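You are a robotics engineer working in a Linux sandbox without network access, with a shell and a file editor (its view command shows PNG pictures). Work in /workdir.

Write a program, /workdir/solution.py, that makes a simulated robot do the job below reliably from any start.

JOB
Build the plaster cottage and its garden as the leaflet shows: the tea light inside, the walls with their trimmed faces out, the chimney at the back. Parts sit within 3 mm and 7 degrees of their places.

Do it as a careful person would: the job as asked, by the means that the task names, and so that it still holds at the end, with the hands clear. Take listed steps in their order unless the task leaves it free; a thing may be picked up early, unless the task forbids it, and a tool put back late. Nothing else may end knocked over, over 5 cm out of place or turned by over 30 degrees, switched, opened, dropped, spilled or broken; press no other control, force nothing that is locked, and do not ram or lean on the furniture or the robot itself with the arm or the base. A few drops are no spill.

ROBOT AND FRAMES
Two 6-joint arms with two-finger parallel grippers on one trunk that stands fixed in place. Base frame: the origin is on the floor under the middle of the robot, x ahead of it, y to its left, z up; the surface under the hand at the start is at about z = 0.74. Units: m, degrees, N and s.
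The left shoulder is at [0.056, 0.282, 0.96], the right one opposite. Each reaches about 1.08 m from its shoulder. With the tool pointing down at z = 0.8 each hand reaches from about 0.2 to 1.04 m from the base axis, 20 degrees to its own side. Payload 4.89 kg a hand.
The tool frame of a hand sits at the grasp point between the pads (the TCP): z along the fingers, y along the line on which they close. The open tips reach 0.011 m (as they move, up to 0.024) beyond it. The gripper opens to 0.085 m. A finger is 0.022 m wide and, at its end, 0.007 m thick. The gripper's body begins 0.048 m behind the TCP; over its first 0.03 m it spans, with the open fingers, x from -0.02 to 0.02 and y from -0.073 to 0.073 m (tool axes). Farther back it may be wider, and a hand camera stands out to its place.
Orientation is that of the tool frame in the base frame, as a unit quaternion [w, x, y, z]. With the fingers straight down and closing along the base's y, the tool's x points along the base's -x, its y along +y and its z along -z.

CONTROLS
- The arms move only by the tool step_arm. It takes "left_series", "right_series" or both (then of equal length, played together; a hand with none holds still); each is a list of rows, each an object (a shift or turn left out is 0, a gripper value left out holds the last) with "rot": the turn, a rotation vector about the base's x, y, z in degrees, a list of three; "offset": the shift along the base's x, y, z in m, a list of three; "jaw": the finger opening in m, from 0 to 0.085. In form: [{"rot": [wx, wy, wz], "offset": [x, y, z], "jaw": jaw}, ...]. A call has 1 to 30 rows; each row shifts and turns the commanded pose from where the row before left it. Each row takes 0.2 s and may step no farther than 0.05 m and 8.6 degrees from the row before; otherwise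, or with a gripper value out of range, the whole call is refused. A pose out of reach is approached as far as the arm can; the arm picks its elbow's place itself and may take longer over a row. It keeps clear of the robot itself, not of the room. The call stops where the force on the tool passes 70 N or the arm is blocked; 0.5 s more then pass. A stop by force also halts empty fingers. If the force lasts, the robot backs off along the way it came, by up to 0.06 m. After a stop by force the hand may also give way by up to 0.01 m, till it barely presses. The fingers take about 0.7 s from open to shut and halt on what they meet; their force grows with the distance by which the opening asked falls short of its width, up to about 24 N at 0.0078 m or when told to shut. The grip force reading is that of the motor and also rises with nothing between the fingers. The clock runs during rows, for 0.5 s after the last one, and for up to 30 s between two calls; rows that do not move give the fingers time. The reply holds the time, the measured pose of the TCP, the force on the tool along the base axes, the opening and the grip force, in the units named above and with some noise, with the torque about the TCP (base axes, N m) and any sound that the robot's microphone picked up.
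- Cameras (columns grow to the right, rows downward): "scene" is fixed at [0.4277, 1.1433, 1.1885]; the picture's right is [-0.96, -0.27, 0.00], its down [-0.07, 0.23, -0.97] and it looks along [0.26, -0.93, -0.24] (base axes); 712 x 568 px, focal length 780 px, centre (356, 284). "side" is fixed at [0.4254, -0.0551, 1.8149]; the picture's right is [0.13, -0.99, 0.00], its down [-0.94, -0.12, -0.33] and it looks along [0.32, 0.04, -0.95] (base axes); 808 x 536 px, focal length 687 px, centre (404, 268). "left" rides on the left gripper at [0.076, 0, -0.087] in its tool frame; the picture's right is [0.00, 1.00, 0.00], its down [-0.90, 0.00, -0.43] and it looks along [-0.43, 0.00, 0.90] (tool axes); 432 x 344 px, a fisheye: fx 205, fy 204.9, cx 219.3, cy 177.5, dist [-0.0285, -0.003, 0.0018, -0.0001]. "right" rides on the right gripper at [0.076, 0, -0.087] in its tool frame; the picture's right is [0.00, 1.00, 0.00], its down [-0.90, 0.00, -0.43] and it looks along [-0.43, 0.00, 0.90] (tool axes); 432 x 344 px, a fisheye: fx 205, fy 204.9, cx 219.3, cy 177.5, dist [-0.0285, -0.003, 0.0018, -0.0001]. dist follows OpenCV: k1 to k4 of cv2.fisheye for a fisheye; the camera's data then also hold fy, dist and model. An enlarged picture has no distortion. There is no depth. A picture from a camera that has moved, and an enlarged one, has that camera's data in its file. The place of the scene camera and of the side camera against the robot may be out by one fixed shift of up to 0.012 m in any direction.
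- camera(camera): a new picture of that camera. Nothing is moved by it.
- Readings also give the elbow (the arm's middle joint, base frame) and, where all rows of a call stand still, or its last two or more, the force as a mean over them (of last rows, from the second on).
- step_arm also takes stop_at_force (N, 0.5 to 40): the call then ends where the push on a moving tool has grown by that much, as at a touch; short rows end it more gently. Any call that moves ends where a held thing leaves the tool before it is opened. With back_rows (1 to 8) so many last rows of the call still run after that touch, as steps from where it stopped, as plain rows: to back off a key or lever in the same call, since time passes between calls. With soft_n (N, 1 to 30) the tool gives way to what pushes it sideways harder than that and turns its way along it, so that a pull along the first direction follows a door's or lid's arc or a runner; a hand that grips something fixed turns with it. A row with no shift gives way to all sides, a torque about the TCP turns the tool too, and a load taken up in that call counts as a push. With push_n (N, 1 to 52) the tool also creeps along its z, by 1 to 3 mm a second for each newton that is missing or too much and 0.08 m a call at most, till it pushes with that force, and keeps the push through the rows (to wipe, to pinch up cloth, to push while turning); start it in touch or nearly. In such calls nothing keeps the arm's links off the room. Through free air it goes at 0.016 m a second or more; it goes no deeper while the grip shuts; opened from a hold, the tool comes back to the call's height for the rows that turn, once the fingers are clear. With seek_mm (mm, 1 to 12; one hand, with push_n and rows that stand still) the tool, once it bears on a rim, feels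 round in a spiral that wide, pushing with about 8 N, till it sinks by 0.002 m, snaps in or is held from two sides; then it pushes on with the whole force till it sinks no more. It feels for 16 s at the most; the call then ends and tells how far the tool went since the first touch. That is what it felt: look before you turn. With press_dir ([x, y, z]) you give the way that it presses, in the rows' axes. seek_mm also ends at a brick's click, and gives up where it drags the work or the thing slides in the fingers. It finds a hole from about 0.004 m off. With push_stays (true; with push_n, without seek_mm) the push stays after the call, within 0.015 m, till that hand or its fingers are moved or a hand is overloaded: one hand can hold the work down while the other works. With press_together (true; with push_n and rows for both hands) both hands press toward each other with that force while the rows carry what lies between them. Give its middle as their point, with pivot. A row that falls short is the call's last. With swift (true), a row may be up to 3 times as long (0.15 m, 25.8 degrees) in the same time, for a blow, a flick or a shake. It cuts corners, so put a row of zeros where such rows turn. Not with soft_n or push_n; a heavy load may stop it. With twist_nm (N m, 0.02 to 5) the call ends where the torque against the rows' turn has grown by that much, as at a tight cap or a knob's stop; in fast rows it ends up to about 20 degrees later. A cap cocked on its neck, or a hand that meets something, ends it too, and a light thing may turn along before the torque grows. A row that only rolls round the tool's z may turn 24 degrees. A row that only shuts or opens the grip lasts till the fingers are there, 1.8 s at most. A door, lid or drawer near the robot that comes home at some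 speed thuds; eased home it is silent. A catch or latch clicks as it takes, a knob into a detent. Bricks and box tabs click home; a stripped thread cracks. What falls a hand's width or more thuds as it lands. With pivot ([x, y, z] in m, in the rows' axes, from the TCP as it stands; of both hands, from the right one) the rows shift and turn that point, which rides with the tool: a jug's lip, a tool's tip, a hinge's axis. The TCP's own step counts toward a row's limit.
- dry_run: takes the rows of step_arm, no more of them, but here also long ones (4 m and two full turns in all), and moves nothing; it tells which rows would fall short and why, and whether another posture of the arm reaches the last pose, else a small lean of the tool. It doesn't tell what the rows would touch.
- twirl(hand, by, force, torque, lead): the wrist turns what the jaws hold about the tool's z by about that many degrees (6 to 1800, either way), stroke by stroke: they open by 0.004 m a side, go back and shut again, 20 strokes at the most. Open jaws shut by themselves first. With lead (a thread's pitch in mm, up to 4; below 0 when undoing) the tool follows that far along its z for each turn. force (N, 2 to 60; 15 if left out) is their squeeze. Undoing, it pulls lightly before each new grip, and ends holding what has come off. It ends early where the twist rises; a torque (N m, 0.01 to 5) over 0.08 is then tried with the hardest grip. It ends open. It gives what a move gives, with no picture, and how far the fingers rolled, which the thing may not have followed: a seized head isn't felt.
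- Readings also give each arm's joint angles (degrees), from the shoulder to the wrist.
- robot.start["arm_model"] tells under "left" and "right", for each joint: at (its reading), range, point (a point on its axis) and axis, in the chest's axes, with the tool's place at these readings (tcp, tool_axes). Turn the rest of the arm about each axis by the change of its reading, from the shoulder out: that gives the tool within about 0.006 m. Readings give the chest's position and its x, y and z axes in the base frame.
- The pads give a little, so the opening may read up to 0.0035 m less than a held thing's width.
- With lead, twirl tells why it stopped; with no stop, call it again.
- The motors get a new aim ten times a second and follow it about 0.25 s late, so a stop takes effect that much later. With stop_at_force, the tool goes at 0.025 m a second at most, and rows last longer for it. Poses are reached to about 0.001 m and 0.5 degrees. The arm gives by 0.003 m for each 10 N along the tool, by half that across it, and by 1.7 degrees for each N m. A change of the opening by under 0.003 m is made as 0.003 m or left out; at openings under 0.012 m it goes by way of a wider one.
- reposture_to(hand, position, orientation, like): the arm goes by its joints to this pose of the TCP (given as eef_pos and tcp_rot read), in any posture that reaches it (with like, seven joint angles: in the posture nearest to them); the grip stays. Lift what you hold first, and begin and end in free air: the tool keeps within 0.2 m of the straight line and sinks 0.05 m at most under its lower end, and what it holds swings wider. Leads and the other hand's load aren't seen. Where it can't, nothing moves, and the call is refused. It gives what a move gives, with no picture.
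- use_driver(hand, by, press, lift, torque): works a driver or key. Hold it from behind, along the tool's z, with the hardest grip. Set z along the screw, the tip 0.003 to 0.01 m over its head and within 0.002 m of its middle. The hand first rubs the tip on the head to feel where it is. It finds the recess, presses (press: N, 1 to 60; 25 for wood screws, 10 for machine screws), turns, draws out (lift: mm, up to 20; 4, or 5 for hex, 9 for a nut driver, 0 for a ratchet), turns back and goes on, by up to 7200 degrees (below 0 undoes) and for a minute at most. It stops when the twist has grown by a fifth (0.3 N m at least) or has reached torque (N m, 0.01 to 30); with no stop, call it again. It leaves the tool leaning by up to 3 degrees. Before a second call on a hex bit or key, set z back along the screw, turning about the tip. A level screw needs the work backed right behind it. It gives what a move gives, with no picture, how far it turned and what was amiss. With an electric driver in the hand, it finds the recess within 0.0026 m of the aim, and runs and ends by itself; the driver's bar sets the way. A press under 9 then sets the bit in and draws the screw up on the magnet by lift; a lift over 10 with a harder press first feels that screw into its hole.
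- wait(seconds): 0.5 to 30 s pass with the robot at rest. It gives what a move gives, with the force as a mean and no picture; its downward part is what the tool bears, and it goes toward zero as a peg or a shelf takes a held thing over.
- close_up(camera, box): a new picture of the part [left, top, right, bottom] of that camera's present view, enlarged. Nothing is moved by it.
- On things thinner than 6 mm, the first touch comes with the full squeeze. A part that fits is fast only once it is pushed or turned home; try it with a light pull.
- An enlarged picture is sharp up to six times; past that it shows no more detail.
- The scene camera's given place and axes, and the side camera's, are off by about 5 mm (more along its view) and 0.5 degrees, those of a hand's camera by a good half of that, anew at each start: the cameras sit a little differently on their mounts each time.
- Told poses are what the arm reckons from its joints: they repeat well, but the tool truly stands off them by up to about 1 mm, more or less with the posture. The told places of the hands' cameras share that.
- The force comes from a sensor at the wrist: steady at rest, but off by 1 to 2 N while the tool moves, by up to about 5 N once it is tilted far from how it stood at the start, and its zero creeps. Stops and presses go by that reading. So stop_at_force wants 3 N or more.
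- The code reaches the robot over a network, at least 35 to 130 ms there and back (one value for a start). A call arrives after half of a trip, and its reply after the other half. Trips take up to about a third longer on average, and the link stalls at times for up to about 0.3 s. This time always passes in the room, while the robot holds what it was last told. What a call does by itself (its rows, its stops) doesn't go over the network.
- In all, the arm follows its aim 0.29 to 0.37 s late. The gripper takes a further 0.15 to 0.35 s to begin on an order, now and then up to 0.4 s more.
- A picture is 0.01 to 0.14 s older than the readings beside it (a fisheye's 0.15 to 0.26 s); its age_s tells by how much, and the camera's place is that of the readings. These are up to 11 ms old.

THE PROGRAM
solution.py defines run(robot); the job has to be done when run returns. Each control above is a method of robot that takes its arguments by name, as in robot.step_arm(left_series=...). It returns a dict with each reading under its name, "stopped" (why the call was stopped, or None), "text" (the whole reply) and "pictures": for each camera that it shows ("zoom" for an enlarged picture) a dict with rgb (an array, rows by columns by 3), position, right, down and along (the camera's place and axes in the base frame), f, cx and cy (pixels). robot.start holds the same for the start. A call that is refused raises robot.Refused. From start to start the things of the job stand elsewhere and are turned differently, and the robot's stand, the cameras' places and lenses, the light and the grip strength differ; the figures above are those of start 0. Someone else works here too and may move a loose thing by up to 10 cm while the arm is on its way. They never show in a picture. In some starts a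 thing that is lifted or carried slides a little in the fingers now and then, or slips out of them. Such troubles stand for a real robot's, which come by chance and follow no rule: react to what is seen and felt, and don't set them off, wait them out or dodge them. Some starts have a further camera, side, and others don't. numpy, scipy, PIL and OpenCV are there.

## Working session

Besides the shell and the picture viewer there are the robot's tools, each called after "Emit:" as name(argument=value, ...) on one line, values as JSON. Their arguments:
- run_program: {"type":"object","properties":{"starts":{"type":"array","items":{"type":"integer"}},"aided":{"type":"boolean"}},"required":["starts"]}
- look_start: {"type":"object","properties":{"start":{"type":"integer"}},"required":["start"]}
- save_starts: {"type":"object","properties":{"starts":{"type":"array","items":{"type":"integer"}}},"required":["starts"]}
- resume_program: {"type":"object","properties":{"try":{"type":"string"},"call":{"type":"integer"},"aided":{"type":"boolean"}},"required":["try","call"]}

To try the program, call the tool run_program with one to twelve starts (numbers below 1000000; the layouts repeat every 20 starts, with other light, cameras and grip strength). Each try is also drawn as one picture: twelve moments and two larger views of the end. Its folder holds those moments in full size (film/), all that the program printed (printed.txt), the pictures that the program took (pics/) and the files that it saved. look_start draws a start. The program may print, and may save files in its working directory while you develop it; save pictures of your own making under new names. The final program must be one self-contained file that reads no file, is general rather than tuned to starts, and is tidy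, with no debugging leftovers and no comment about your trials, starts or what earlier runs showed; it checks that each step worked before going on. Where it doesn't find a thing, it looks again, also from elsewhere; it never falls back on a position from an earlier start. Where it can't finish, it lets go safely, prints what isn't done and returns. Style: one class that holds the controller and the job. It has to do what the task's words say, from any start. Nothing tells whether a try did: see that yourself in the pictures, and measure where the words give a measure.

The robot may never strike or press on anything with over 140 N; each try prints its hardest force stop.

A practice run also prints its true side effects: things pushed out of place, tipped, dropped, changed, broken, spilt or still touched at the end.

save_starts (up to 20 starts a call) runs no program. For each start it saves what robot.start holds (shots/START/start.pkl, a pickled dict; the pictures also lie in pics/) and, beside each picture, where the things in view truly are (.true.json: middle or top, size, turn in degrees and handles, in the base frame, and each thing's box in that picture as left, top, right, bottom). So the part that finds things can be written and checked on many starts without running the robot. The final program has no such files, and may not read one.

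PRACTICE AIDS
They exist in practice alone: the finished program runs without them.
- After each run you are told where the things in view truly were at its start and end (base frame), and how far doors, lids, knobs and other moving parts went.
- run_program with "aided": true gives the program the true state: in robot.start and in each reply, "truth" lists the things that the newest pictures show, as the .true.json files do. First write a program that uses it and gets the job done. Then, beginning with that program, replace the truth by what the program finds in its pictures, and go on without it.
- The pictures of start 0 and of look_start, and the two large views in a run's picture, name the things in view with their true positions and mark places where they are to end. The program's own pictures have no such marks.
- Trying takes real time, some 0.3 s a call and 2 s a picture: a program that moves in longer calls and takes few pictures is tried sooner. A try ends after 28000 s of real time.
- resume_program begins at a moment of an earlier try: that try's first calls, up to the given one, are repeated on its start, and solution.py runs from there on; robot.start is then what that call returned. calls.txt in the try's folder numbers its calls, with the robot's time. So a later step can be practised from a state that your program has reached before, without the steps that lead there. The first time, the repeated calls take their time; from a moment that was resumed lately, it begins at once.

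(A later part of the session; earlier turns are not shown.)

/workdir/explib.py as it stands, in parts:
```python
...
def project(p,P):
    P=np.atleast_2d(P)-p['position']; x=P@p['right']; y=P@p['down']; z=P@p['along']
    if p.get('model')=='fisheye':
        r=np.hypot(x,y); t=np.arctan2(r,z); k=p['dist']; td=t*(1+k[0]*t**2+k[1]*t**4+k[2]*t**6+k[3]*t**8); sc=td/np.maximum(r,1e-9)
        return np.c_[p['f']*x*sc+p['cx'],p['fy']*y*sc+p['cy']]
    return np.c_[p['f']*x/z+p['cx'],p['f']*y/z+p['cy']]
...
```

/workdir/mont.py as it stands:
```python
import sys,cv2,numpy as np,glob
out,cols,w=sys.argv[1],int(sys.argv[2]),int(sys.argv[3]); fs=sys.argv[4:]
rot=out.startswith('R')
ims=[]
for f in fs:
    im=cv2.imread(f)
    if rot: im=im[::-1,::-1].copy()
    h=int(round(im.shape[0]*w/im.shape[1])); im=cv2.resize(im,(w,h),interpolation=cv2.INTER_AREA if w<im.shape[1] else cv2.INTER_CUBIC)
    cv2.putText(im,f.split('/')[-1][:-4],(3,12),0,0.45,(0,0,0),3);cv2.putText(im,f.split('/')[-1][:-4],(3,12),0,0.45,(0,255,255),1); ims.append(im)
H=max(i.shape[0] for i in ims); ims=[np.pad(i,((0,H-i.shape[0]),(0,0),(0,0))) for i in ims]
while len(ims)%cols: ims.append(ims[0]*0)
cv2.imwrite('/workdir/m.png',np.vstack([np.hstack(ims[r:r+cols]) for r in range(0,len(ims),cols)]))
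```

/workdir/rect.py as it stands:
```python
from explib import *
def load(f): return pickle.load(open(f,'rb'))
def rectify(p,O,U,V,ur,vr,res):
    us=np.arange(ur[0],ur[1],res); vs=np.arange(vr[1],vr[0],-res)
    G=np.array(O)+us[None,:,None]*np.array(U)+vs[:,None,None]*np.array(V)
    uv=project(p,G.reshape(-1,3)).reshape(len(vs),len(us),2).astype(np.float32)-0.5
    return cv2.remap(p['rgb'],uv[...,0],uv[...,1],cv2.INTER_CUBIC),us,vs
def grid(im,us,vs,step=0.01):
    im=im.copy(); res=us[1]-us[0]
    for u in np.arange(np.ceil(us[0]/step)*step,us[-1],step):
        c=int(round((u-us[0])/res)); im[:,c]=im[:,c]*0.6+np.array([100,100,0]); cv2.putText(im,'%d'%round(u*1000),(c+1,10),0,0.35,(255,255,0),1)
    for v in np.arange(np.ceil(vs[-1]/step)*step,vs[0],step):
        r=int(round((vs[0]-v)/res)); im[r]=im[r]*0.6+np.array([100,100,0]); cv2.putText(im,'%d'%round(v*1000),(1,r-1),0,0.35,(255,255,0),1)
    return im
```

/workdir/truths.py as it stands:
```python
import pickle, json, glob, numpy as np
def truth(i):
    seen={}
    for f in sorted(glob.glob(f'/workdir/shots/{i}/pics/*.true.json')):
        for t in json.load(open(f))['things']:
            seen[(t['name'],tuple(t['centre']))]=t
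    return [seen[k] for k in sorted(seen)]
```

View /workdir/m.png

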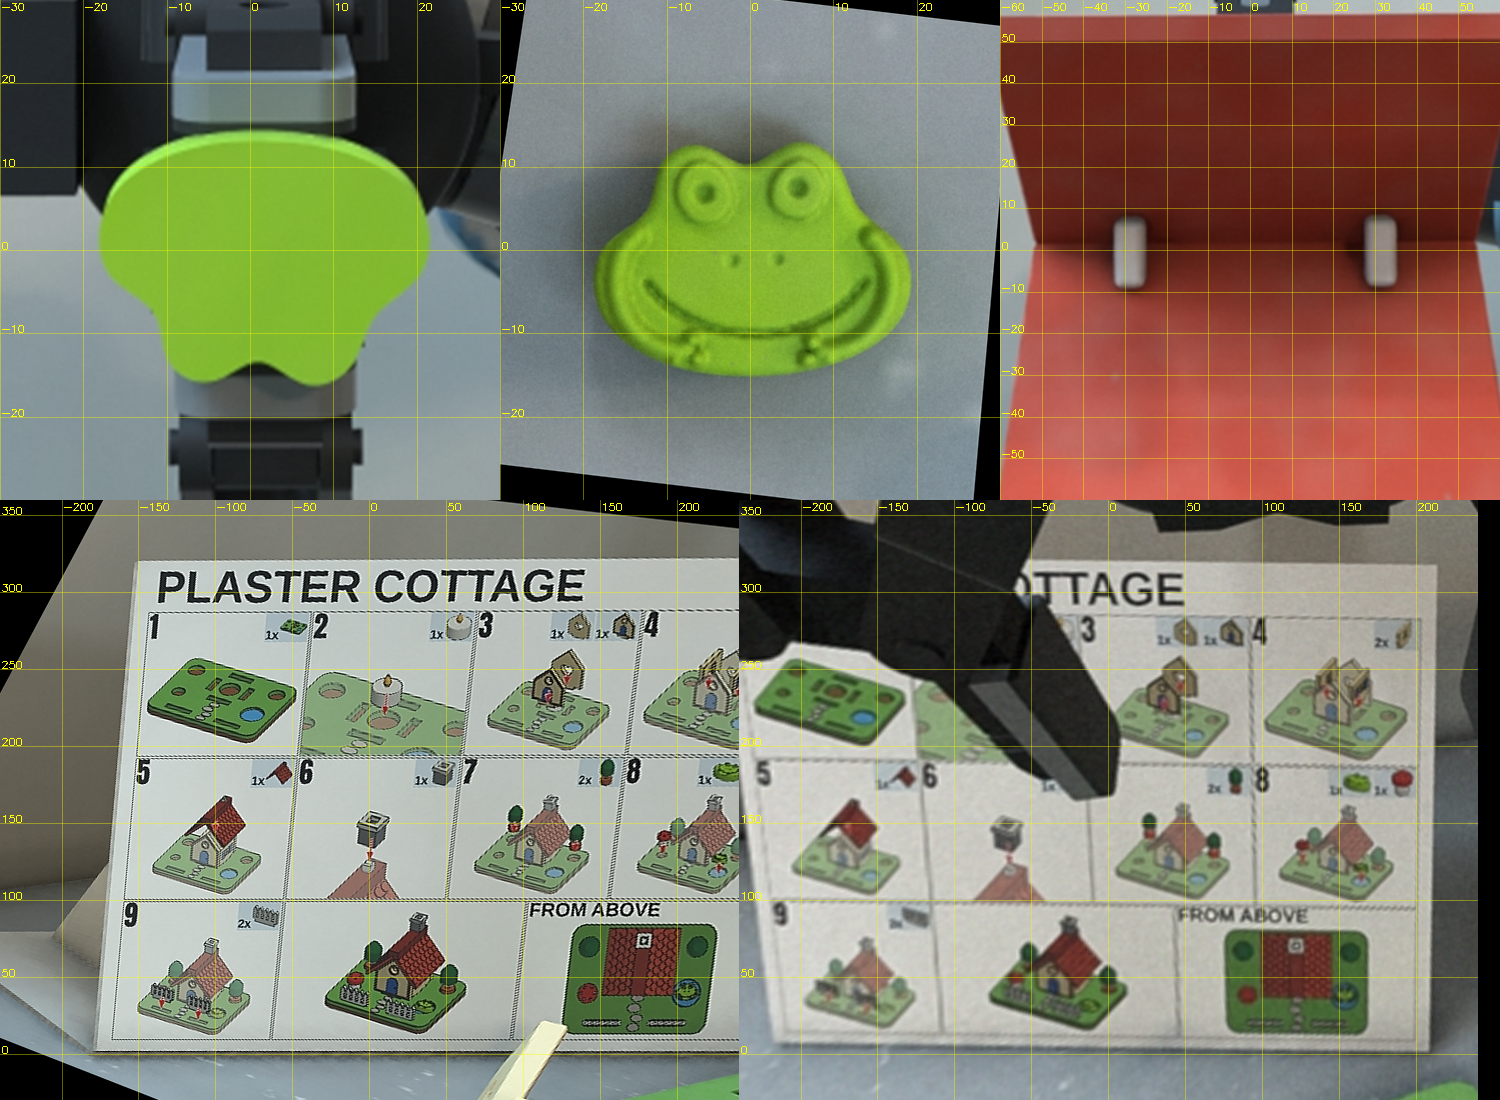

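```bash
cd /workdir; python3 - <<'E'
from rect import *
from truths import *
from collections import defaultdict
D=defaultdict(list)
spots={'garden base':[('lawn',(-.06,-.045,.008)),('lawn',(.06,.01,.008)),('lawn',(-.06,.01,.008)),('pond',(.0775,-.023,0.002)),('hole',(0,.028,0))],'cottage roof':[('roof',(.03,0,-.008)),('roof',(-.03,0,-.008)),('ridge',(0,-.01,.031))],'garden tree':[('tree',(0,0,.015))],'pond frog':[('frog',(0,0,.004))],'toadstool':[('toad',(0,0,.013))],'panel rack':[('wood',(0,-.03,.008)),('wood',(0,.03,.008))],'battery tea light':[('light',(.01,0,.001)),('table',(0,.04,-.018)),('table',(0,-.04,-.018))],'chimney':[('table',(0,.04,-.014)),('table',(0,-.04,-.014))]}
for i in range(20):
    s=load(f'shots/{i}/start.pkl')
    for c in('left','right'):
        p=s['pictures'][c]
        for t in json.load(open(f'shots/{i}/pics/000_{c}.true.json'))['things']:
            for nm,o in spots.get(t['name'],[]):
                P=np.array(t['centre'])+Rot.from_euler('z',t['yaw'],degrees=True).apply(o); u,v=project(p,P)[0].astype(int)
                if 60<u<370 and 20<v<200 and np.linalg.norm(P-p['position'])<0.55: D[nm].append(p['rgb'][v-1:v+1,u-1:u+1].reshape(-1,3).mean(0))
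for k,v in D.items():
    h=cv2.cvtColor(np.array(v,np.float32)[None]/255,cv2.COLOR_RGB2HSV)[0]; h[:,0]=(h[:,0]+60)%360-60
    print(k,len(v),'H',np.percentile(h[:,0],[2,10,50,90,98]).round(),'S',np.percentile(h[:,1],[2,10,50,90,98]).round(2),'V',np.percentile(h[:,2],[2,10,50,90,98]).round(2))
E
python3 mont.py x 7 260 $(for i in $(seq 0 19); do echo shots/$i/pics/000_right.png; done)
```

```text
lawn 26 H [ 94. 104. 108. 117. 123.] S [0.38 0.39 0.42 0.45 0.46] V [0.69 0.72 0.77 0.88 0.96]
light 30 H [ 17.  30. 150. 201. 206.] S [0.01 0.02 0.05 0.18 0.28] V [0.61 0.76 0.91 1.   1.  ]
table 64 H [ 40. 193. 202. 206. 209.] S [0.03 0.08 0.13 0.18 0.27] V [0.35 0.64 0.76 0.9  0.99]
frog 18 H [77. 80. 83. 86. 88.] S [0.65 0.68 0.7  0.73 0.73] V [0.7  0.74 0.88 0.99 1.  ]
wood 19 H [35. 37. 45. 54. 72.] S [0.18 0.19 0.27 0.32 0.36] V [0.66 0.71 0.81 0.87 0.9 ]
roof 10 H [5. 6. 7. 8. 9.] S [0.54 0.57 0.64 0.67 0.69] V [0.46 0.48 0.71 0.84 0.86]
ridge 4 H [4. 4. 5. 6. 6.] S [0.59 0.59 0.61 0.62 0.62] V [0.49 0.5  0.56 0.67 0.7 ]
tree 19 H [134. 135. 137. 140. 142.] S [0.48 0.5  0.53 0.56 0.57] V [0.27 0.38 0.47 0.58 0.68]
toad 19 H [-5. -2.  2.  3.  3.] S [0.41 0.45 0.63 0.67 0.69] V [0.59 0.65 0.75 0.88 0.94]
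pond 7 H [192. 197. 203. 206. 207.] S [0.55 0.57 0.62 0.64 0.66] V [0.83 0.84 0.95 0.99 1.  ]
hole 2 H [28. 28. 30. 32. 33.] S [0.33 0.33 0.36 0.38 0.38] V [0.48 0.48 0.49 0.51 0.51]
```

View /workdir/m.png

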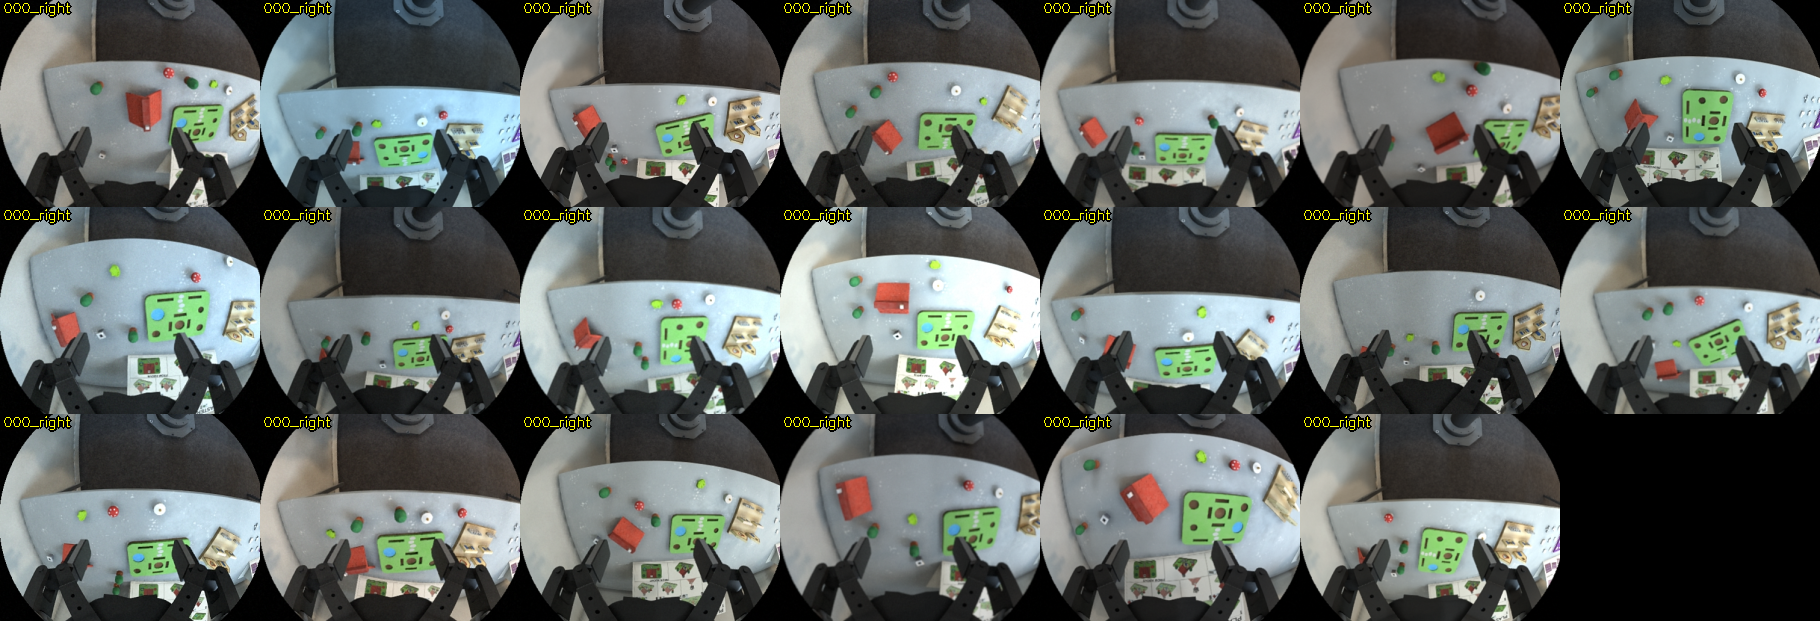

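```bash
mkdir -p /workdir/src; cd /workdir/src; cat > a_geom.py <<'E'
"""Builds the plaster cottage and its garden with two arms and their hand cameras.

Every thing is a small solid model. Colours say roughly where it stands and its edges say exactly
where. For each part a planner picks a hand and a grip that reach both ends of the move clear of
everything else, by way of a resting place where no single grip does.
"""
from itertools import product
from types import SimpleNamespace as Record

import cv2
import numpy as np
from scipy.spatial import ConvexHull
from scipy.spatial.transform import Rotation

MM = 0.001
DEG = np.pi / 180
UP = np.array([0.0, 0.0, 1.0])
HANDS = ("right", "left")


# ---------------------------------------------------------------- poses (4 x 4 matrices)

def pose(position=(0, 0, 0), turn=(0, 0, 0)):
    result = np.eye(4)
    result[:3, :3] = Rotation.from_rotvec(np.array(turn, float)).as_matrix()
    result[:3, 3] = position
    return result


def upright(x, y, z, yaw=0.0):
    return pose((x, y, z), (0, 0, yaw))


def invert(frame):
    return np.linalg.inv(frame)


def carry(frame, points):
    return np.asarray(points) @ frame[:3, :3].T + frame[:3, 3]


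def shifted(frame, offset):
    return pose(offset) @ frame


def turn_between(first, second):
    """Rotation vector, in outer axes, that takes the first pose to the second."""
    return Rotation.from_matrix(second[:3, :3] @ first[:3, :3].T).as_rotvec()


def heading(frame):
    return np.arctan2(frame[1, 0], frame[0, 0])


def wrap(angle, period=2 * np.pi):
    return (angle + period / 2) % period - period / 2


def length(vectors):
    return np.linalg.norm(vectors, axis=-1)


def unit(vectors):
    return vectors / np.maximum(length(vectors), 1e-12)[..., None]


def pointing_down(yaw=0.0, lean=0.0):
    """Tool axes with the camera toward the robot at yaw 0; lean swings the fingers away from the camera."""
    return pose(turn=(0, 0, yaw)) @ pose(turn=(0, np.pi - lean, 0))


# ---------------------------------------------------------------- solid models (drawn in mm, kept in m)

def box(xs, ys, zs):
    return np.array(list(product(xs, ys, zs)), float)


def slab(outline, ys):
    return np.array([(x, y, z) for x, z in outline for y in ys], float)


def post(outline, zs):
    return np.array([(x, y, z) for x, y in outline for z in zs], float)


def oval(x, y, rx, ry=None, count=32):
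    angles = np.arange(count) * 2 * np.pi / count
    return np.c_[x + rx * np.cos(angles), y + (ry or rx) * np.sin(angles)]


def oblong(x, y, half_x, half_y, corner=0.0):
    signs = [(1, 1), (-1, 1), (-1, -1), (1, -1)]
    steps = np.linspace(0, np.pi / 2, 7) if corner else [0.0]
    return np.array([(x + sx * (half_x - corner) + corner * np.cos(k * np.pi / 2 + a),
                      y + sy * (half_y - corner) + corner * np.sin(k * np.pi / 2 + a))
                     for k, (sx, sy) in enumerate(signs) for a in steps])


def lathe(profile):
    return np.vstack([post(oval(0, 0, radius), [z]) for radius, z in profile])


def ring_edges(points, normal):
    """Edges (from, to, normal, normal, only as an outline) of a flat painted figure."""
    return [(a, b, normal, normal, False) for a, b in zip(points, np.roll(points, -1, axis=0))]


def hole_edges(outline, rim, floor):
    """Edges that bound the visible floor of a hole whose outline runs anticlockwise."""
    edges = []
    for a, b in zip(outline, np.roll(outline, -1, axis=0)):
        wall = unit(np.array([a[1] - b[1], b[0] - a[0], 0.0]))
        edges.append(((*a, rim), (*b, rim), UP, wall, True))
        edges.append(((*a, floor), (*b, floor), wall, wall, False))
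    return edges


def hull_planes(points):
    """Rows (normal, offset) of the faces of a convex piece; negative values are inside."""
    return np.unique(np.round(ConvexHull(points).equations, 6), axis=0)


def outside(planes, points):
    """Roughly how far points lie outside a convex piece."""
    return (points @ planes[:, :3].T + planes[:, 3]).max(axis=-1)


def hull_edges(points):
    hull = ConvexHull(points)
    edges = []
    for face, (corners, neighbours) in enumerate(zip(hull.simplices, hull.neighbors)):
        for k, other in enumerate(neighbours):
            first, second = hull.equations[face, :3], hull.equations[other, :3]
            if other > face and first @ second < np.cos(DEG):
                a, b = points[np.delete(corners, k)]
                edges.append((a, b, first, second, first @ second > np.cos(40 * DEG)))
    return edges


def sample_edges(edges, spacing):
    """Rows (point, direction, normal, normal, only as an outline) spread along the edges."""
    rows = []
    for a, b, first, second, outline_only in edges:
        a, b = np.array(a, float), np.array(b, float)
        count = max(1, round(length(b - a) / spacing))
        rows += [np.r_[a + (b - a) * (k + 0.5) / count, unit(b - a), first, second, outline_only] for k in range(count)]
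    return np.array(rows).reshape(-1, 13)


def sample_faces(points, count):
    """Rows (point, normal) spread over the surface of a convex piece."""
    hull = ConvexHull(points)
    corners = points[hull.simplices]
    areas = length(np.cross(corners[:, 1] - corners[:, 0], corners[:, 2] - corners[:, 0]))
    faces = np.searchsorted(np.cumsum(areas) / areas.sum(), (np.arange(count) + 0.5) / count)
    shares = np.random.default_rng(0).dirichlet((1, 1, 1), count)
    return np.c_[np.einsum("nk,nkd->nd", shares, corners[faces]), hull.equations[faces, :3]]


def spots(points, normal):
    return np.c_[points, np.tile(normal, (len(points), 1))]


def make_shape(pieces, spacing, colours=(), painted=(), drawn=(), hidden=()):
    """A model of convex pieces.

    colours names the colour of the first pieces, painted adds (colour, spots) and drawn further edges;
    the hidden pieces take up room but lend no edges.
    """
    planes = [hull_planes(piece) for piece in pieces]

    def on_the_surface(rows, index):
        for other, faces in enumerate(planes):
            if other != index:
                rows = rows[outside(faces, rows[:, :3]) > 0.05]
        return rows

    edges = np.vstack([on_the_surface(sample_edges(hull_edges(piece), spacing), k) for k, piece in enumerate(pieces)]
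                      + [sample_edges(drawn, spacing)])
    marks = {}
    for k, colour in enumerate(colours):
        marks.setdefault(colour, []).append(on_the_surface(sample_faces(pieces[k], 160), k))
    for colour, rows in painted:
        marks.setdefault(colour, []).append(rows)
    solid = [piece * MM for piece in (*pieces, *hidden)]
    corners = np.vstack(solid)
    middle = (corners.min(axis=0) + corners.max(axis=0)) / 2
    return Record(points=edges[:, :3] * MM, directions=edges[:, 3:6], first=edges[:, 6:9], second=edges[:, 9:12],
                  outline_only=edges[:, 12] > 0, pieces=solid, planes=[hull_planes(piece) for piece in solid],
                  marks={colour: np.vstack(rows) * [MM, MM, MM, 1, 1, 1] for colour, rows in marks.items()},
                  corners=corners, middle=middle, radius=length(corners - middle).max())
E
cat > b_models.py <<'E'


# ---------------------------------------------------------------- the kit
# A thing's origin is the middle of its foot. A panel is wide along x and has its trimmed face toward -y;
# the base has its path toward -y, the roof its peg toward +y and the frog its eyes toward +y.

PLATE, FLOOR = 16.0, 8.0
SLOT_SIZES = {"gable": (23, 6), "wall": (19, 6), "fence": (26, 5)}
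RIDGE_TOP, ROOF_SEAT, PEG = 71.0, 53.5, 34.0
LEAFLET_LEAN = 30 * DEG
FRONT = np.array([0.0, -1.0, 0.0])

# Each place of the leaflet: kind of part, then x, y, z (mm) and turn (degrees) on the base.
PLACES = {
    "tea light": ("light", 0, 28, FLOOR, 0),
    "back gable": ("heart gable", 0, 68, FLOOR, 180),
    "front gable": ("door gable", 0, -12, FLOOR, 0),
    "left wall": ("wall", -35, 28, FLOOR, -90),
    "right wall": ("wall", 35, 28, FLOOR, 90),
    "roof": ("roof", 0, 28, ROOF_SEAT, 0),
    "chimney": ("chimney", 0, 28 + PEG, ROOF_SEAT + RIDGE_TOP, 0),
    "left tree": ("tree", -86, 52, FLOOR, 0),
    "right tree": ("tree", 86, 52, FLOOR, 0),
    "frog": ("frog", 77, -22, FLOOR, 0),
    "toadstool": ("toadstool", -80, -22, FLOOR, 0),
    "left fence": ("fence", -52, -70, FLOOR, 0),
    "right fence": ("fence", 52, -70, FLOOR, 0),
}
RACK_SLOTS = [(size, x, y) for size, y in (("gable", 65), ("wall", 0), ("fence", -65)) for x in (56, -56)]


def base_shape():
    slots = [oblong(0, y, 23, 6) for y in (68, -12)] + [oblong(x, 28, 6, 19) for x in (-35, 35)]
    slots += [oblong(x, -70, 26, 5) for x in (-52, 52)]
    holes = slots + [oval(0, 28, 19), oval(-86, 52, 15), oval(86, 52, 15), oval(-80, -22, 12)]
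    pond = oval(77, -22, 22)
    stones = [oval(1.5, -29, 10, 6.5), oval(-2.5, -46, 10.5, 7), oval(3, -62, 9, 6), oval(-0.5, -77, 9.5, 6)]
    drawn = [edge for hole in (*holes, pond) for edge in hole_edges(hole, PLATE - 0.5, FLOOR)]
    lawn = np.array([(x, y) for x in np.linspace(-106, 106, 20) for y in np.linspace(-80, 80, 15)])
    for figure in (*holes, pond, *stones):
        lawn = lawn[outside(hull_planes(post(figure, (-9, 9))), post(lawn, [0])) > 2]
    painted = [("green", spots(post(lawn, [PLATE]), UP)), ("blue", spots(post(oval(77, -22, 17, count=12), [FLOOR]), UP)),
               ("not green", spots(post([figure.mean(axis=0) for figure in (*holes, *stones)], [PLATE - 3]), UP))]
    plate = post(oblong(0, 0, 115, 88, 14), (0, PLATE))
    return make_shape([plate], 3, painted=painted, drawn=drawn)


def rack_shape():
    wood = post([(x, y) for x in np.linspace(-95, 95, 14) for y in np.linspace(-80, 80, 12)], [PLATE])
    return make_shape([post(oblong(0, 0, 100, 85, 4), (0, PLATE))], 3, painted=[("wood", spots(wood, UP))])


def gable_shape(door):
    body = [(-40, 8), (40, 8), (40, 58), (0, 98), (-40, 58)]
    trim = [(-35.3, 12.7), (35.3, 12.7), (35.3, 56), (0, 91.4), (-35.3, 56)]
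    if door:
        figure = ("blue", spots(slab(oval(0, 28, 7, 11, 10), [-5]), FRONT))
    else:
        figure = ("red", spots(slab([(s * x, z) for x, z in ((17, 51), (15, 44), (9, 36), (3, 31)) for s in (1, -1)], [-5]), FRONT))
    return make_shape([slab(body, (-5, 5)), box((-22, 22), (-5, 5), (0.3, 8))], 1.5, painted=[figure],
                      drawn=ring_edges(slab(trim, [-5.1]), FRONT))


def wall_shape():
    shutters = [oblong(x, 33, 5.5, 12) for x in (-18.5, 18.5)]
    blue = slab([(x, z) for x in (-21, -16, 16, 21) for z in (27, 33, 39)], [-5])
    return make_shape([box((-34, 34), (-5, 5), (8, 56)), box((-18, 18), (-5, 5), (0.3, 8))], 1.5,
                      painted=[("blue", spots(blue, FRONT))],
                      drawn=[edge for figure in shutters for edge in ring_edges(slab(figure, [-5.1]), FRONT)])


def fence_shape():
    pickets = [slab([(x - 4.5, 8), (x + 4.5, 8), (x + 4.5, 34), (x, 39), (x - 4.5, 34)], (-4, 4)) for x in range(-26, 27, 13)]
    rails = [box((-26, 26), (-4, 4), (8, 13)), box((-26, 26), (-4, 4), (24, 29)), box((-25, 25), (-4, 4), (0.3, 8))]
    return make_shape(pickets + rails, 1.2, ["grey"] * len(pickets))


def roof_shape():
    slopes = [slab([(0, 52.5), (s * 52.5, 0), (s * 57, 0), (s * 57, 4.3), (0, 61.3)], (-54, 54)) for s in (-1, 1)]
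    ridge = box((-11, 11), (-54, 54), (51, RIDGE_TOP))
    peg = box((-5, 5), (PEG - 5, PEG + 5), (RIDGE_TOP, 80))
    return make_shape([*slopes, ridge, peg], 2, ["red", "red", "red", "grey"])


def chimney_shape():
    flue = oblong(0, 0, 6, 6)
    painted = [("dark", spots(post(oblong(0, 0, 2, 2), [28]), UP)), ("grey", spots(post(oblong(0, 0, 9, 9), [28]), UP))]
    return make_shape([box((-10.5, 10.5), (-10.5, 10.5), (0, 23)), box((-12.5, 12.5), (-12.5, 12.5), (23, 28))], 1,
                      painted=painted, drawn=ring_edges(post(flue, [28]), UP))


def light_shape():
    flame = lathe([(2, 19), (4.2, 23), (4.2, 26), (2.5, 31), (0.6, 35)])
    return make_shape([flame, lathe([(18, 0), (18, 18.8)])], 1.5, ["amber", "grey"])


def tree_shape():
    crown = lathe([(12, 24), (16.5, 30), (16.5, 48), (11.5, 57), (5, 64)])
    return make_shape([crown, lathe([(14, 0), (14, 14)]), lathe([(5, 14), (5, 24)])], 1.5, ["leaf"])


def toadstool_shape():
    cap = lathe([(16, 20), (16, 27), (13, 32.5), (7, 36)])
    return make_shape([cap, lathe([(11, 0), (11, 12), (9, 20)])], 1.5, ["red"])


def frog_shape():
    def cast(outline, middle):
        return np.vstack([post(outline, (0, 8)), post(middle + (outline - middle) * 0.86, [11.3])])

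    parts = [(oval(0, -2.8, 19, 11.2), (0, -2.8))] + [(oval(x, 7.3, 6.4, 6.7, 20), (x, 7.3)) for x in (-5.8, 5.8)]
    return make_shape([cast(outline, np.array(middle)) for outline, middle in parts], 1.2, ["lime"] * 3)


def leaflet_shape():
    """The origin is the middle of the sheet's lower edge."""
    def on_sheet(points, behind=0):
        return carry(pose(turn=(-LEAFLET_LEAN, 0, 0)), slab(points, np.atleast_1d(behind)))

    facing = carry(pose(turn=(-LEAFLET_LEAN, 0, 0)), FRONT)
    lawns = [(x + dx, z) for x, z in ((-150, 222), (-50, 205), (50, 208), (150, 208), (-150, 112), (50, 112), (150, 112),
                                      (-150, 28), (-30, 32), (125, 22)) for dx in (-22, 22)]
    paper = [(x, z) for x in (-195, -100, 0, 100, 195) for z in (150, 165)] + [(x, 50) for x in (-100, 50, 190)]
    return make_shape([on_sheet(oblong(0, 154, 210, 154), (0, 2))], 6,
                      painted=[("pale green", spots(on_sheet(lawns), facing)), ("grey", spots(on_sheet(paper), facing))],
                      drawn=ring_edges(on_sheet(oblong(0, 141, 200, 133)), facing))


SHAPES = {"base": base_shape(), "rack": rack_shape(), "leaflet": leaflet_shape(), "door gable": gable_shape(True),
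          "heart gable": gable_shape(False), "wall": wall_shape(), "fence": fence_shape(), "roof": roof_shape(),
          "chimney": chimney_shape(), "light": light_shape(), "tree": tree_shape(), "toadstool": toadstool_shape(),
          "frog": frog_shape()}


# ---------------------------------------------------------------- the gripper (tool axes)

PAD_HALF = 11 * MM
CAMERA_PLACE = np.array([0.076, 0, -0.087])


def tip_reach(opening):
    """How far the finger tips reach beyond the TCP."""
    return np.sqrt(0.0575 ** 2 - (opening / 2 - 0.0057) ** 2) - 0.033


def gripper_pieces(opening):
    """Convex pieces of the hand at this opening, the two pads first."""
    inner, tip = opening / 2 / MM, tip_reach(opening) / MM
    knuckle = (61 + opening / MM * 0.1, -63 - opening / MM * 0.2)
    outlines = [(11, [(inner, tip), (inner + 7.5, tip), (inner + 7.5, tip - 37.5), (inner, tip - 37.5)]),
                (7.5, [(inner + 7, tip - 6), (inner + 11, tip - 6), (inner + 13.5, tip - 13), (inner + 14, tip - 37), (inner + 7, tip - 37)]),
                (14, [(inner + 2, tip - 37.5), (inner + 15, tip - 35), (inner + 31, tip - 49), (inner + 31, tip - 57), (inner + 2, tip - 57)]),
                (19.5, [(inner + 1, tip - 42), (inner + 13, tip - 42), (20, -78), (7, -78)]),
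                (12, [(inner + 31, tip - 49), knuckle, (knuckle[0] - 8, knuckle[1] - 8), (30, -88), (inner + 20, tip - 52)])]
    pieces = [np.array([(x, side * y, z) for y, z in outline for x in (-half, half)])
              for half, outline in outlines for side in (1, -1)]
    pieces += [np.vstack([box((-20, 20), (-36, 36), [-63]), post(oval(0, 0, 39, count=12), (-85, -150))]),
               post(oval(0, 0, 45, count=12), (-150, -290)), box((-62, -35), (-20, 20), (-115, -68)),
               np.vstack([box((62, 96), (-15, 15), (-112, -78)), box([35], (-6, 6), (-120, -100))])]
    return [piece * MM for piece in pieces]
E
cat > c_vision.py <<'E'


# ---------------------------------------------------------------- pictures

# Hue (from, to, in degrees) and least saturation of each colour, once the table is made grey.
HUES = {"green": (88, 135, 0.22), "pale green": (60, 140, 0.10), "leaf": (112, 165, 0.30), "lime": (58, 94, 0.45),
        "red": (-22, 19, 0.42), "amber": (22, 58, 0.28), "wood": (18, 66, 0.13), "blue": (185, 240, 0.25)}


def make_view(picture, mount, balance):
    """A picture with its camera's pose; mount corrects the told pose and balance the colour cast."""
    told = np.eye(4)
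    told[:3, :3] = Rotation.from_matrix(np.c_[picture["right"], picture["down"], picture["along"]]).as_matrix()
    told[:3, 3] = picture["position"]
    rgb = np.asarray(picture["rgb"], np.float32) * np.asarray(balance, np.float32)
    tones = cv2.GaussianBlur(rgb @ np.float32([[0.3, 1.0, 0.4], [0.5, -1.0, 0.4], [0.2, 0.0, -0.8]]), (0, 0), 0.8)
    slopes = [cv2.Scharr(tones, cv2.CV_32F, *order, scale=1 / 32) for order in ((1, 0), (0, 1))]
    grain = float(np.median(length(np.dstack(slopes))))
    return Record(rgb=rgb, told=told, camera=told @ mount, slopes=slopes, grain=max(grain, 0.35), masks={},
                  hsv=cv2.cvtColor(cv2.GaussianBlur(rgb, (0, 0), 0.8), cv2.COLOR_RGB2HSV),
                  size=np.array(rgb.shape[1::-1]), focal=np.array([picture["f"], picture.get("fy", picture["f"])]),
                  centre=np.array([picture["cx"], picture["cy"]]) - 0.5,
                  bend=np.array(picture["dist"]) if picture.get("model") == "fisheye" else None)


def bent(angles, bend):
    return angles * np.polyval([*bend[::-1], 1], angles ** 2)


def project(view, points):
    local = carry(invert(view.camera), points)
    if view.bend is None:
        flat = local[..., :2] / np.maximum(local[..., 2:], 1e-4)
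    else:
        flat = unit(local[..., :2]) * bent(np.arctan2(length(local[..., :2]), local[..., 2]), view.bend)[..., None]
    return flat * view.focal + view.centre


def rays(view, pixels):
    flat = (np.asarray(pixels, float) - view.centre) / view.focal
    if view.bend is None:
        angles = np.arctan(length(flat))
    else:
        angles = length(flat)
        for _ in range(8):
            angles = angles + length(flat) - bent(angles, view.bend)
    return np.concatenate([unit(flat) * np.sin(angles)[..., None], np.cos(angles)[..., None]], -1) @ view.camera[:3, :3].T


def on_level(view, pixels, height):
    """Where the rays of the pixels meet a level plane."""
    ways = rays(view, pixels)
    return view.camera[:3, 3] + ways * ((height - view.camera[2, 3]) / np.minimum(ways[..., 2:], -1e-3))


def in_view(view, pixels, border=2):
    return ((pixels > border) & (pixels < view.size - 1 - border)).all(axis=-1)


def read(image, pixels):
    """Values of an image at a table of pixels."""
    return cv2.remap(image, np.asarray(pixels, np.float32), None, cv2.INTER_LINEAR, borderMode=cv2.BORDER_REPLICATE)


def colour_mask(view, colour):
    """From 0 to 1, how well each pixel has the colour."""
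    if colour not in view.masks:
        hue, saturation, value = cv2.split(view.hsv)
        if colour == "not green":
            mask = 1 - colour_mask(view, "green")
        elif colour == "dark":
            mask = np.clip((0.55 - value / cv2.dilate(value, np.ones((3, 3)), iterations=20)) / 0.15, 0, 1)
        elif colour == "grey":
            mask = np.clip((0.30 - saturation) / 0.08, 0, 1) * np.clip((value - 55) / 20, 0, 1)
        else:
            low, high, least = HUES[colour]
            inside = (high - low) / 2 - np.abs(wrap(hue - (low + high) / 2, 360))
            mask = np.clip(inside / 6 + 0.5, 0, 1) * np.clip((saturation / least - 0.75) * 2, 0, 1) * (value > 25)
        view.masks[colour] = mask.astype(np.float32)
    return view.masks[colour]


def covered(eye, points, planes, margin):
    """Which points a convex piece, grown by the margin, hides from the eye."""
    at_point = points @ planes[:, :3].T + planes[:, 3] - margin
    change = (eye - points) @ planes[:, :3].T
    crossing = -at_point / np.where(np.abs(change) < 1e-9, 1e-9, change)
    enter = np.where(change < -1e-9, crossing, 0).max(axis=1)
    leave = np.where(change >= -1e-9, crossing, 1).min(axis=1)
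    return enter < np.minimum(leave, 1)


def unhidden(view, points, blockers):
    """Which points are in the picture and behind none of the blockers (pose, planes, margin)."""
    seen = in_view(view, project(view, points))
    for frame, pieces, margin in blockers:
        back = invert(frame)
        eye, local = carry(back, view.camera[:3, 3]), carry(back, points)
        for planes in pieces:
            seen[seen] = ~covered(eye, local[seen], planes, margin)
    return seen


def colour_score(view, shape, frames, blockers=()):
    """For each pose, how well the shape's colours lie on the picture's: the mean and the worst of them."""
    frames = np.asarray(frames)
    scores = []
    for colour, marks in shape.marks.items():
        points = marks[:, :3] @ frames[:, :3, :3].transpose(0, 2, 1) + frames[:, None, :3, 3]
        normals = marks[:, 3:] @ frames[:, :3, :3].transpose(0, 2, 1)
        pixels = project(view, points)
        seen = ((unit(view.camera[:3, 3] - points) * normals).sum(axis=-1) > 0.15) & in_view(view, pixels)
        if blockers:
            seen &= unhidden(view, points.reshape(-1, 3), blockers).reshape(seen.shape)
        hits = (read(colour_mask(view, colour), pixels) * seen).sum(axis=1)
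        scores.append((hits + 0.05) / (seen.sum(axis=1) + 0.1))
    return np.mean(scores, axis=0), np.min(scores, axis=0)


# ---------------------------------------------------------------- fitting a shape to the edges in a picture

def visible_edges(view, shape, frame, blockers):
    """The shape's edge samples that the view shows: their points, pixels and normals in the picture."""
    toward = unit(carry(invert(frame), view.camera[:3, 3]) - shape.points)
    first, second = (toward * shape.first).sum(axis=1), (toward * shape.second).sum(axis=1)
    chosen = np.flatnonzero(np.where(shape.outline_only, first * second < 0, np.maximum(first, second) > 0.03))
    own = [(frame, shape.planes, -0.1 * MM)] if len(shape.planes) > 1 else []
    chosen = chosen[unhidden(view, carry(frame, shape.points[chosen]), [*own, *blockers])]
    points = carry(frame, shape.points[chosen])
    pixels = project(view, points)
    along = project(view, points + shape.directions[chosen] @ frame[:3, :3].T * MM) - pixels
    scale = view.focal[0] * MM / length(points - view.camera[:3, 3])
    keep = length(along) > 0.25 * scale
    return points[keep], pixels[keep], unit(along[keep])[:, ::-1] * [1, -1]


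def edge_peaks(view, pixels, normals, reach):
    """Offsets and strengths (0 to 1) of the picture's edges along each normal, one column for each pixel step."""
    steps = np.arange(-reach - 3, reach + 4)
    at = pixels[:, None] + steps[None, :, None] * normals[:, None]
    beside = normals[:, None, ::-1] * [1.5, -1.5]
    dx, dy = (sum(read(slope, at + k * beside) for k in (-1, 0, 1)) / 3 for slope in view.slopes)
    nx, ny = normals[:, None, :1], normals[:, None, 1:]
    across, along = length(dx * nx + dy * ny), length(dy * nx - dx * ny)
    before, here, after = across[:, 2:-4], across[:, 3:-3], across[:, 4:-2]
    sharp = here - np.minimum(across[:, :-6], across[:, 6:]) - view.grain
    peak = (here >= before) & (here > after) & (here > 2 * along[:, 3:-3]) & (sharp > 0) & in_view(view, at[:, 3:-3])
    offsets = steps[3:-3] + 0.5 * (before - after) / np.minimum(before - 2 * here + after, -1e-6) * peak
    return offsets, np.where(peak, sharp / (np.abs(sharp) + 3 * view.grain), 0)


def motion(view, points, pixels, normals, pivot):
    """Pixels by which each edge sample moves across its edge, for each shift and turn in the pivot's axes."""
    axes = pivot[:3, :3].T
    ways = [np.broadcast_to(axis, points.shape) for axis in axes] + [np.cross(axis, points - pivot[:3, 3]) for axis in axes]
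    return np.stack([((project(view, points + 1e-5 * way) - pixels) * normals).sum(axis=1) / 1e-5 for way in ways], axis=1)


def nearest_peaks(offsets, strengths, expected, width):
    """For each sample the offset of its likeliest edge, and a weight that fades with the distance."""
    weights = strengths * np.exp(-0.5 * ((offsets - expected[:, None]) / width) ** 2)
    best = weights.argmax(axis=1)[:, None]
    return np.take_along_axis(offsets, best, 1)[:, 0], np.take_along_axis(weights, best, 1)[:, 0]


def best_guess(offsets, strengths, moves, spans):
    """Of many changes within the spans, the one that lays most samples on edges."""
    count = min(5000, 25 ** len(spans))
    guesses = np.random.default_rng(0).uniform(-1, 1, (count, len(spans))) * spans
    guesses[0] = 0
    width = max(1.0, 0.7 * float(np.sqrt(((moves * spans) ** 2).sum(axis=1).mean())) / count ** (1 / len(spans)))
    reach = offsets.shape[1] // 2
    worth = np.zeros_like(strengths)
    for step in range(-int(2.5 * width) - 1, int(2.5 * width) + 2):
        worth = np.maximum(worth, np.roll(strengths, step, axis=1) * np.exp(-0.5 * (step / width) ** 2))
    columns = np.clip(np.rint(guesses @ moves.T).astype(int) + reach, 0, 2 * reach)
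    scores = worth[np.arange(len(moves)), columns].mean(axis=1) * (1 - 0.03 * ((guesses / spans) ** 2).mean(axis=1))
    return guesses[scores.argmax()], width


def fit(view, shape, start, spans, blockers=(), pivot=None):
    """The pose near start at which the shape's edges lie on the picture's.

    spans gives how far it may shift and turn along the pivot's axes (upright through the shape if left out);
    a span of 0 locks that freedom. share tells how much of the visible edge was found.
    """
    spans = np.array(spans, float)
    free = spans > 0
    pivot = pose(carry(start, shape.middle)) if pivot is None else pivot
    change = np.zeros(6)
    found = Record(pose=start, share=0.0, count=0, change=change)
    for scope in (1, 0.3, 0, 0):
        points, pixels, normals = visible_edges(view, shape, found.pose, blockers)
        if len(points) < 12:
            return Record(pose=start, share=0.0, count=0, change=np.zeros(6))
        moves = motion(view, points, pixels, normals, pivot @ pose(change[:3]))[:, free]
        reach = int(min(80, np.percentile(np.abs(moves) @ spans[free], 90) * scope)) + 4
        offsets, strengths = edge_peaks(view, pixels, normals, reach)
        step, width = best_guess(offsets, strengths, moves, spans[free] * scope) if scope else (np.zeros(free.sum()), 1.0)
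        prior = np.diag((2 / spans[free]) ** 2)
        for width in (1.5 * width, width, max(0.9, width / 2), max(0.9, width / 2)):
            target, weights = nearest_peaks(offsets, strengths, moves @ step, width)
            step = np.linalg.solve((moves.T * weights) @ moves + prior, (moves.T * weights) @ target - prior @ change[free])
        change[free] += step
        target, weights = nearest_peaks(offsets, strengths, moves @ step, 1.5)
        found = Record(pose=pivot @ pose(change[:3], change[3:]) @ invert(pivot) @ start, change=change,
                       share=float(np.minimum(weights / 0.5, 1).mean()), count=len(points))
    return found


def calibrate(views, shape, frame, mount, table, blockers):
    """The camera's true seat on its hand, and the shape's pose, from several views of it standing on the table."""
    prior = np.diag(1 / np.array([3 * MM] * 3 + [0.4 * DEG] * 3 + [0.05, 0.05, 1.0 * MM, 0.05 * DEG, 0.05 * DEG, 0.2]) ** 2)
    sightings = []
    for view, hiding in zip(views, blockers):
        view.camera = view.told @ mount
        seen = fit(view, shape, frame, [9 * MM, 9 * MM, 5 * MM, 0, 0, 2 * DEG], hiding).pose
        seen = fit(view, shape, seen, [1.5 * MM, 1.5 * MM, 3 * MM, DEG, DEG, DEG / 2], hiding)
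        if seen.share > 0.4:
            points, pixels, normals = visible_edges(view, shape, seen.pose, hiding)
            target, weights = nearest_peaks(*edge_peaks(view, pixels, normals, 4), np.zeros(len(points)), 1.0)
            sightings.append((view, carry(invert(seen.pose), points), pixels + normals * target[:, None], normals, weights))
    for _ in range(4 if sightings else 0):
        known = np.r_[mount[:3, 3], turn_between(np.eye(4), mount), 0, 0, frame[2, 3] - table, np.cross(UP, frame[:3, 2])[:2], 0]
        matrix, side = prior.copy(), -prior @ known
        for view, local, goal, normals, weights in sightings:
            view.camera = view.told @ mount
            points = carry(frame, local)
            pixels = project(view, points)
            moves = np.c_[-motion(view, points, pixels, normals, view.camera), motion(view, points, pixels, normals, pose(frame[:3, 3]))]
            weights = weights * 150 / weights.sum()
            matrix += (moves.T * weights) @ moves
            side += (moves.T * weights) @ ((goal - pixels) * normals).sum(axis=1)
        step = np.linalg.solve(matrix, side)
        mount = mount @ pose(step[:3], step[3:6])
        frame = pose(frame[:3, 3] + step[6:9], step[9:]) @ pose(-frame[:3, 3]) @ frame
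    return mount, frame, len(sightings)
E
cd ..; cat > dev.py <<'E'
import glob,pickle,time,importlib,sys,os
os.chdir('/workdir')
open('cottage.py','w').write(''.join(open(f).read() for f in sorted(glob.glob('src/[a-y]_*.py'))))
from cottage import *
np.set_printoptions(precision=2,suppress=True,linewidth=180)
def load(f): return pickle.load(open(f,'rb'))
def overlay(view,shape,T,blockers=(),k=2):
    im=cv2.resize(np.clip(view.rgb,0,255).astype(np.uint8),None,fx=k,fy=k,interpolation=cv2.INTER_CUBIC)
    P,px,n=visible_edges(view,shape,T,blockers)
    if len(P):
      t,w=nearest_peaks(*edge_peaks(view,px,n,4),np.zeros(len(P)),1.5)
      for (u,v),ww in zip(px,w): cv2.circle(im,(int(((u+.5)*k-.5)*16),int(((v+.5)*k-.5)*16)),16,(0,255,255) if ww>.25 else (255,0,255),-1,cv2.LINE_AA,4)
    return im
def show(ims,cols,w=None,name='m.png'):
    if w: ims=[cv2.resize(i,(w,w*i.shape[0]//i.shape[1]),interpolation=cv2.INTER_AREA) for i in ims]
    H=max(i.shape[0] for i in ims); W=max(i.shape[1] for i in ims); ims=[np.pad(i,((0,H-i.shape[0]),(0,W-i.shape[1]),(0,0))) for i in ims]
    while len(ims)%cols: ims.append(ims[0]*0)
    cv2.imwrite(name,np.vstack([np.hstack(ims[r:r+cols]) for r in range(0,len(ims),cols)])[...,::-1])
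def desc(T): return np.r_[T[:3,3]*1000,np.cross(UP,T[:3,2])[:2]/DEG,heading(T)/DEG]
E
cat > t1.py <<'E'
from dev import *
t=time.time()
V=[make_view(load(f'runs/004_start0/b{i:02d}.pkl'),np.eye(4),[1,1,1]) for i in range(18)]
S=SHAPES['base']; T=upright(.825,-.091,.74,-87*DEG)
for sub in ([0,1,2,3,5,6,7],[0,2,6],[0,2,6,9,10],range(13)):
    m,F,n=calibrate([V[i] for i in sub],S,T,np.eye(4),0.74,[()]*18); print(n,m[:3,3]*1000,turn_between(np.eye(4),m)/DEG,desc(F),time.time()-t)
pickle.dump((m,F),open('cal0.pkl','wb'))
for v in V:
    v.camera=v.told@m; r=fit(v,S,F,[3*MM,3*MM,0,0,0,DEG]); r6=fit(v,S,F,[3*MM,3*MM,3*MM,DEG,DEG,DEG]); print(desc(r.pose)-desc(F),round(r.share,2),r.count,desc(r6.pose)-desc(F))
show([overlay(V[i],S,fit(V[i],S,F,[3*MM,3*MM,0,0,0,DEG]).pose) for i in (0,13,14,15)],2)
E
python3 t1.py
```

```text
7 [ 1.11 -4.04 -0.54] [-0.54 -0.34 -0.15] [823.79 -90.77 740.14  -0.01   0.01 -87.76] 1.353637456893921
3 [ 0.83 -3.59 -0.53] [-0.45 -0.28 -0.15] [823.75 -90.74 740.13  -0.     0.   -87.74] 1.736673355102539
5 [ 0.87 -3.03 -0.88] [-0.38 -0.3  -0.03] [823.73 -90.74 740.61   0.01  -0.01 -87.86] 2.3753750324249268
13 [ 1.06 -3.12 -1.19] [-0.44 -0.33 -0.18] [823.76 -90.81 740.93  -0.01  -0.02 -87.73] 4.0547966957092285
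[ 0.09 -0.06  0.    0.   -0.    0.  ] 0.86 567 [ 0.09 -0.08 -0.01  0.01  0.15  0.  ]
[ 0.26  0.11  0.    0.   -0.    0.01] 0.86 634 [ 0.25  0.15  0.06 -0.16  0.26  0.  ]
[ 0.02  0.15  0.    0.   -0.    0.04] 0.85 625 [ 0.02  0.16 -0.07 -0.06  0.02  0.04]
[-0.05  0.12  0.    0.   -0.    0.01] 0.86 634 [-0.03  0.14  0.24 -0.13 -0.11  0.01]
[-0.13  0.06  0.    0.   -0.    0.01] 0.86 634 [-0.14  0.08  0.05 -0.13  0.23 -0.  ]
[-0.06  0.08  0.   -0.    0.   -0.02] 0.89 635 [-0.07  0.05  0.16  0.1   0.32 -0.01]
[-0.08  0.04  0.   -0.    0.   -0.04] 0.88 633 [-0.09  0.03  0.02  0.06 -0.1  -0.04]
[ 0.07 -0.18  0.    0.   -0.    0.01] 0.88 633 [ 0.08 -0.18  0.08  0.08 -0.17  0.01]
[ 0.21  0.11  0.    0.   -0.    0.02] 0.88 616 [ 0.19  0.19  0.07 -0.24 -0.28  0.01]
[ 0.    0.04  0.    0.   -0.    0.01] 0.88 634 [-0.02  0.09  0.1  -0.17 -0.26  0.01]
[-0.18 -0.19  0.   -0.    0.   -0.04] 0.72 717 [-0.16 -0.23 -0.    0.1  -0.07  0.  ]
[-0.11  0.07  0.   -0.    0.   -0.  ] 0.88 632 [-0.1   0.    0.01  0.18  0.16  0.01]
[-0.01 -0.14  0.   -0.    0.   -0.03] 0.87 562 [-0.   -0.22  0.01  0.22  0.06 -0.01]
[-0.12  0.    0.   -0.    0.   -0.15] 0.89 250 [-0.5  -0.03  1.98  0.25  1.56  0.08]
[-0.06 -0.63  0.   -0.    0.   -0.08] 0.84 247 [ 0.13 -0.5  -0.79  0.17 -0.24 -0.06]
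[ 0.84  0.05  0.    0.   -0.    0.05] 0.79 248 [ 1.08 -0.12 -1.26 -0.65 -0.34 -0.  ]
[-1.04 -0.08  0.   -0.    0.   -0.06] 0.92 216 [-0.42 -0.06 -0.62  0.1   0.51  0.05]
[-0.11  0.53  0.   -0.    0.   -0.03] 0.87 206 [0.04 0.51 0.06 0.18 0.34 0.03]
```

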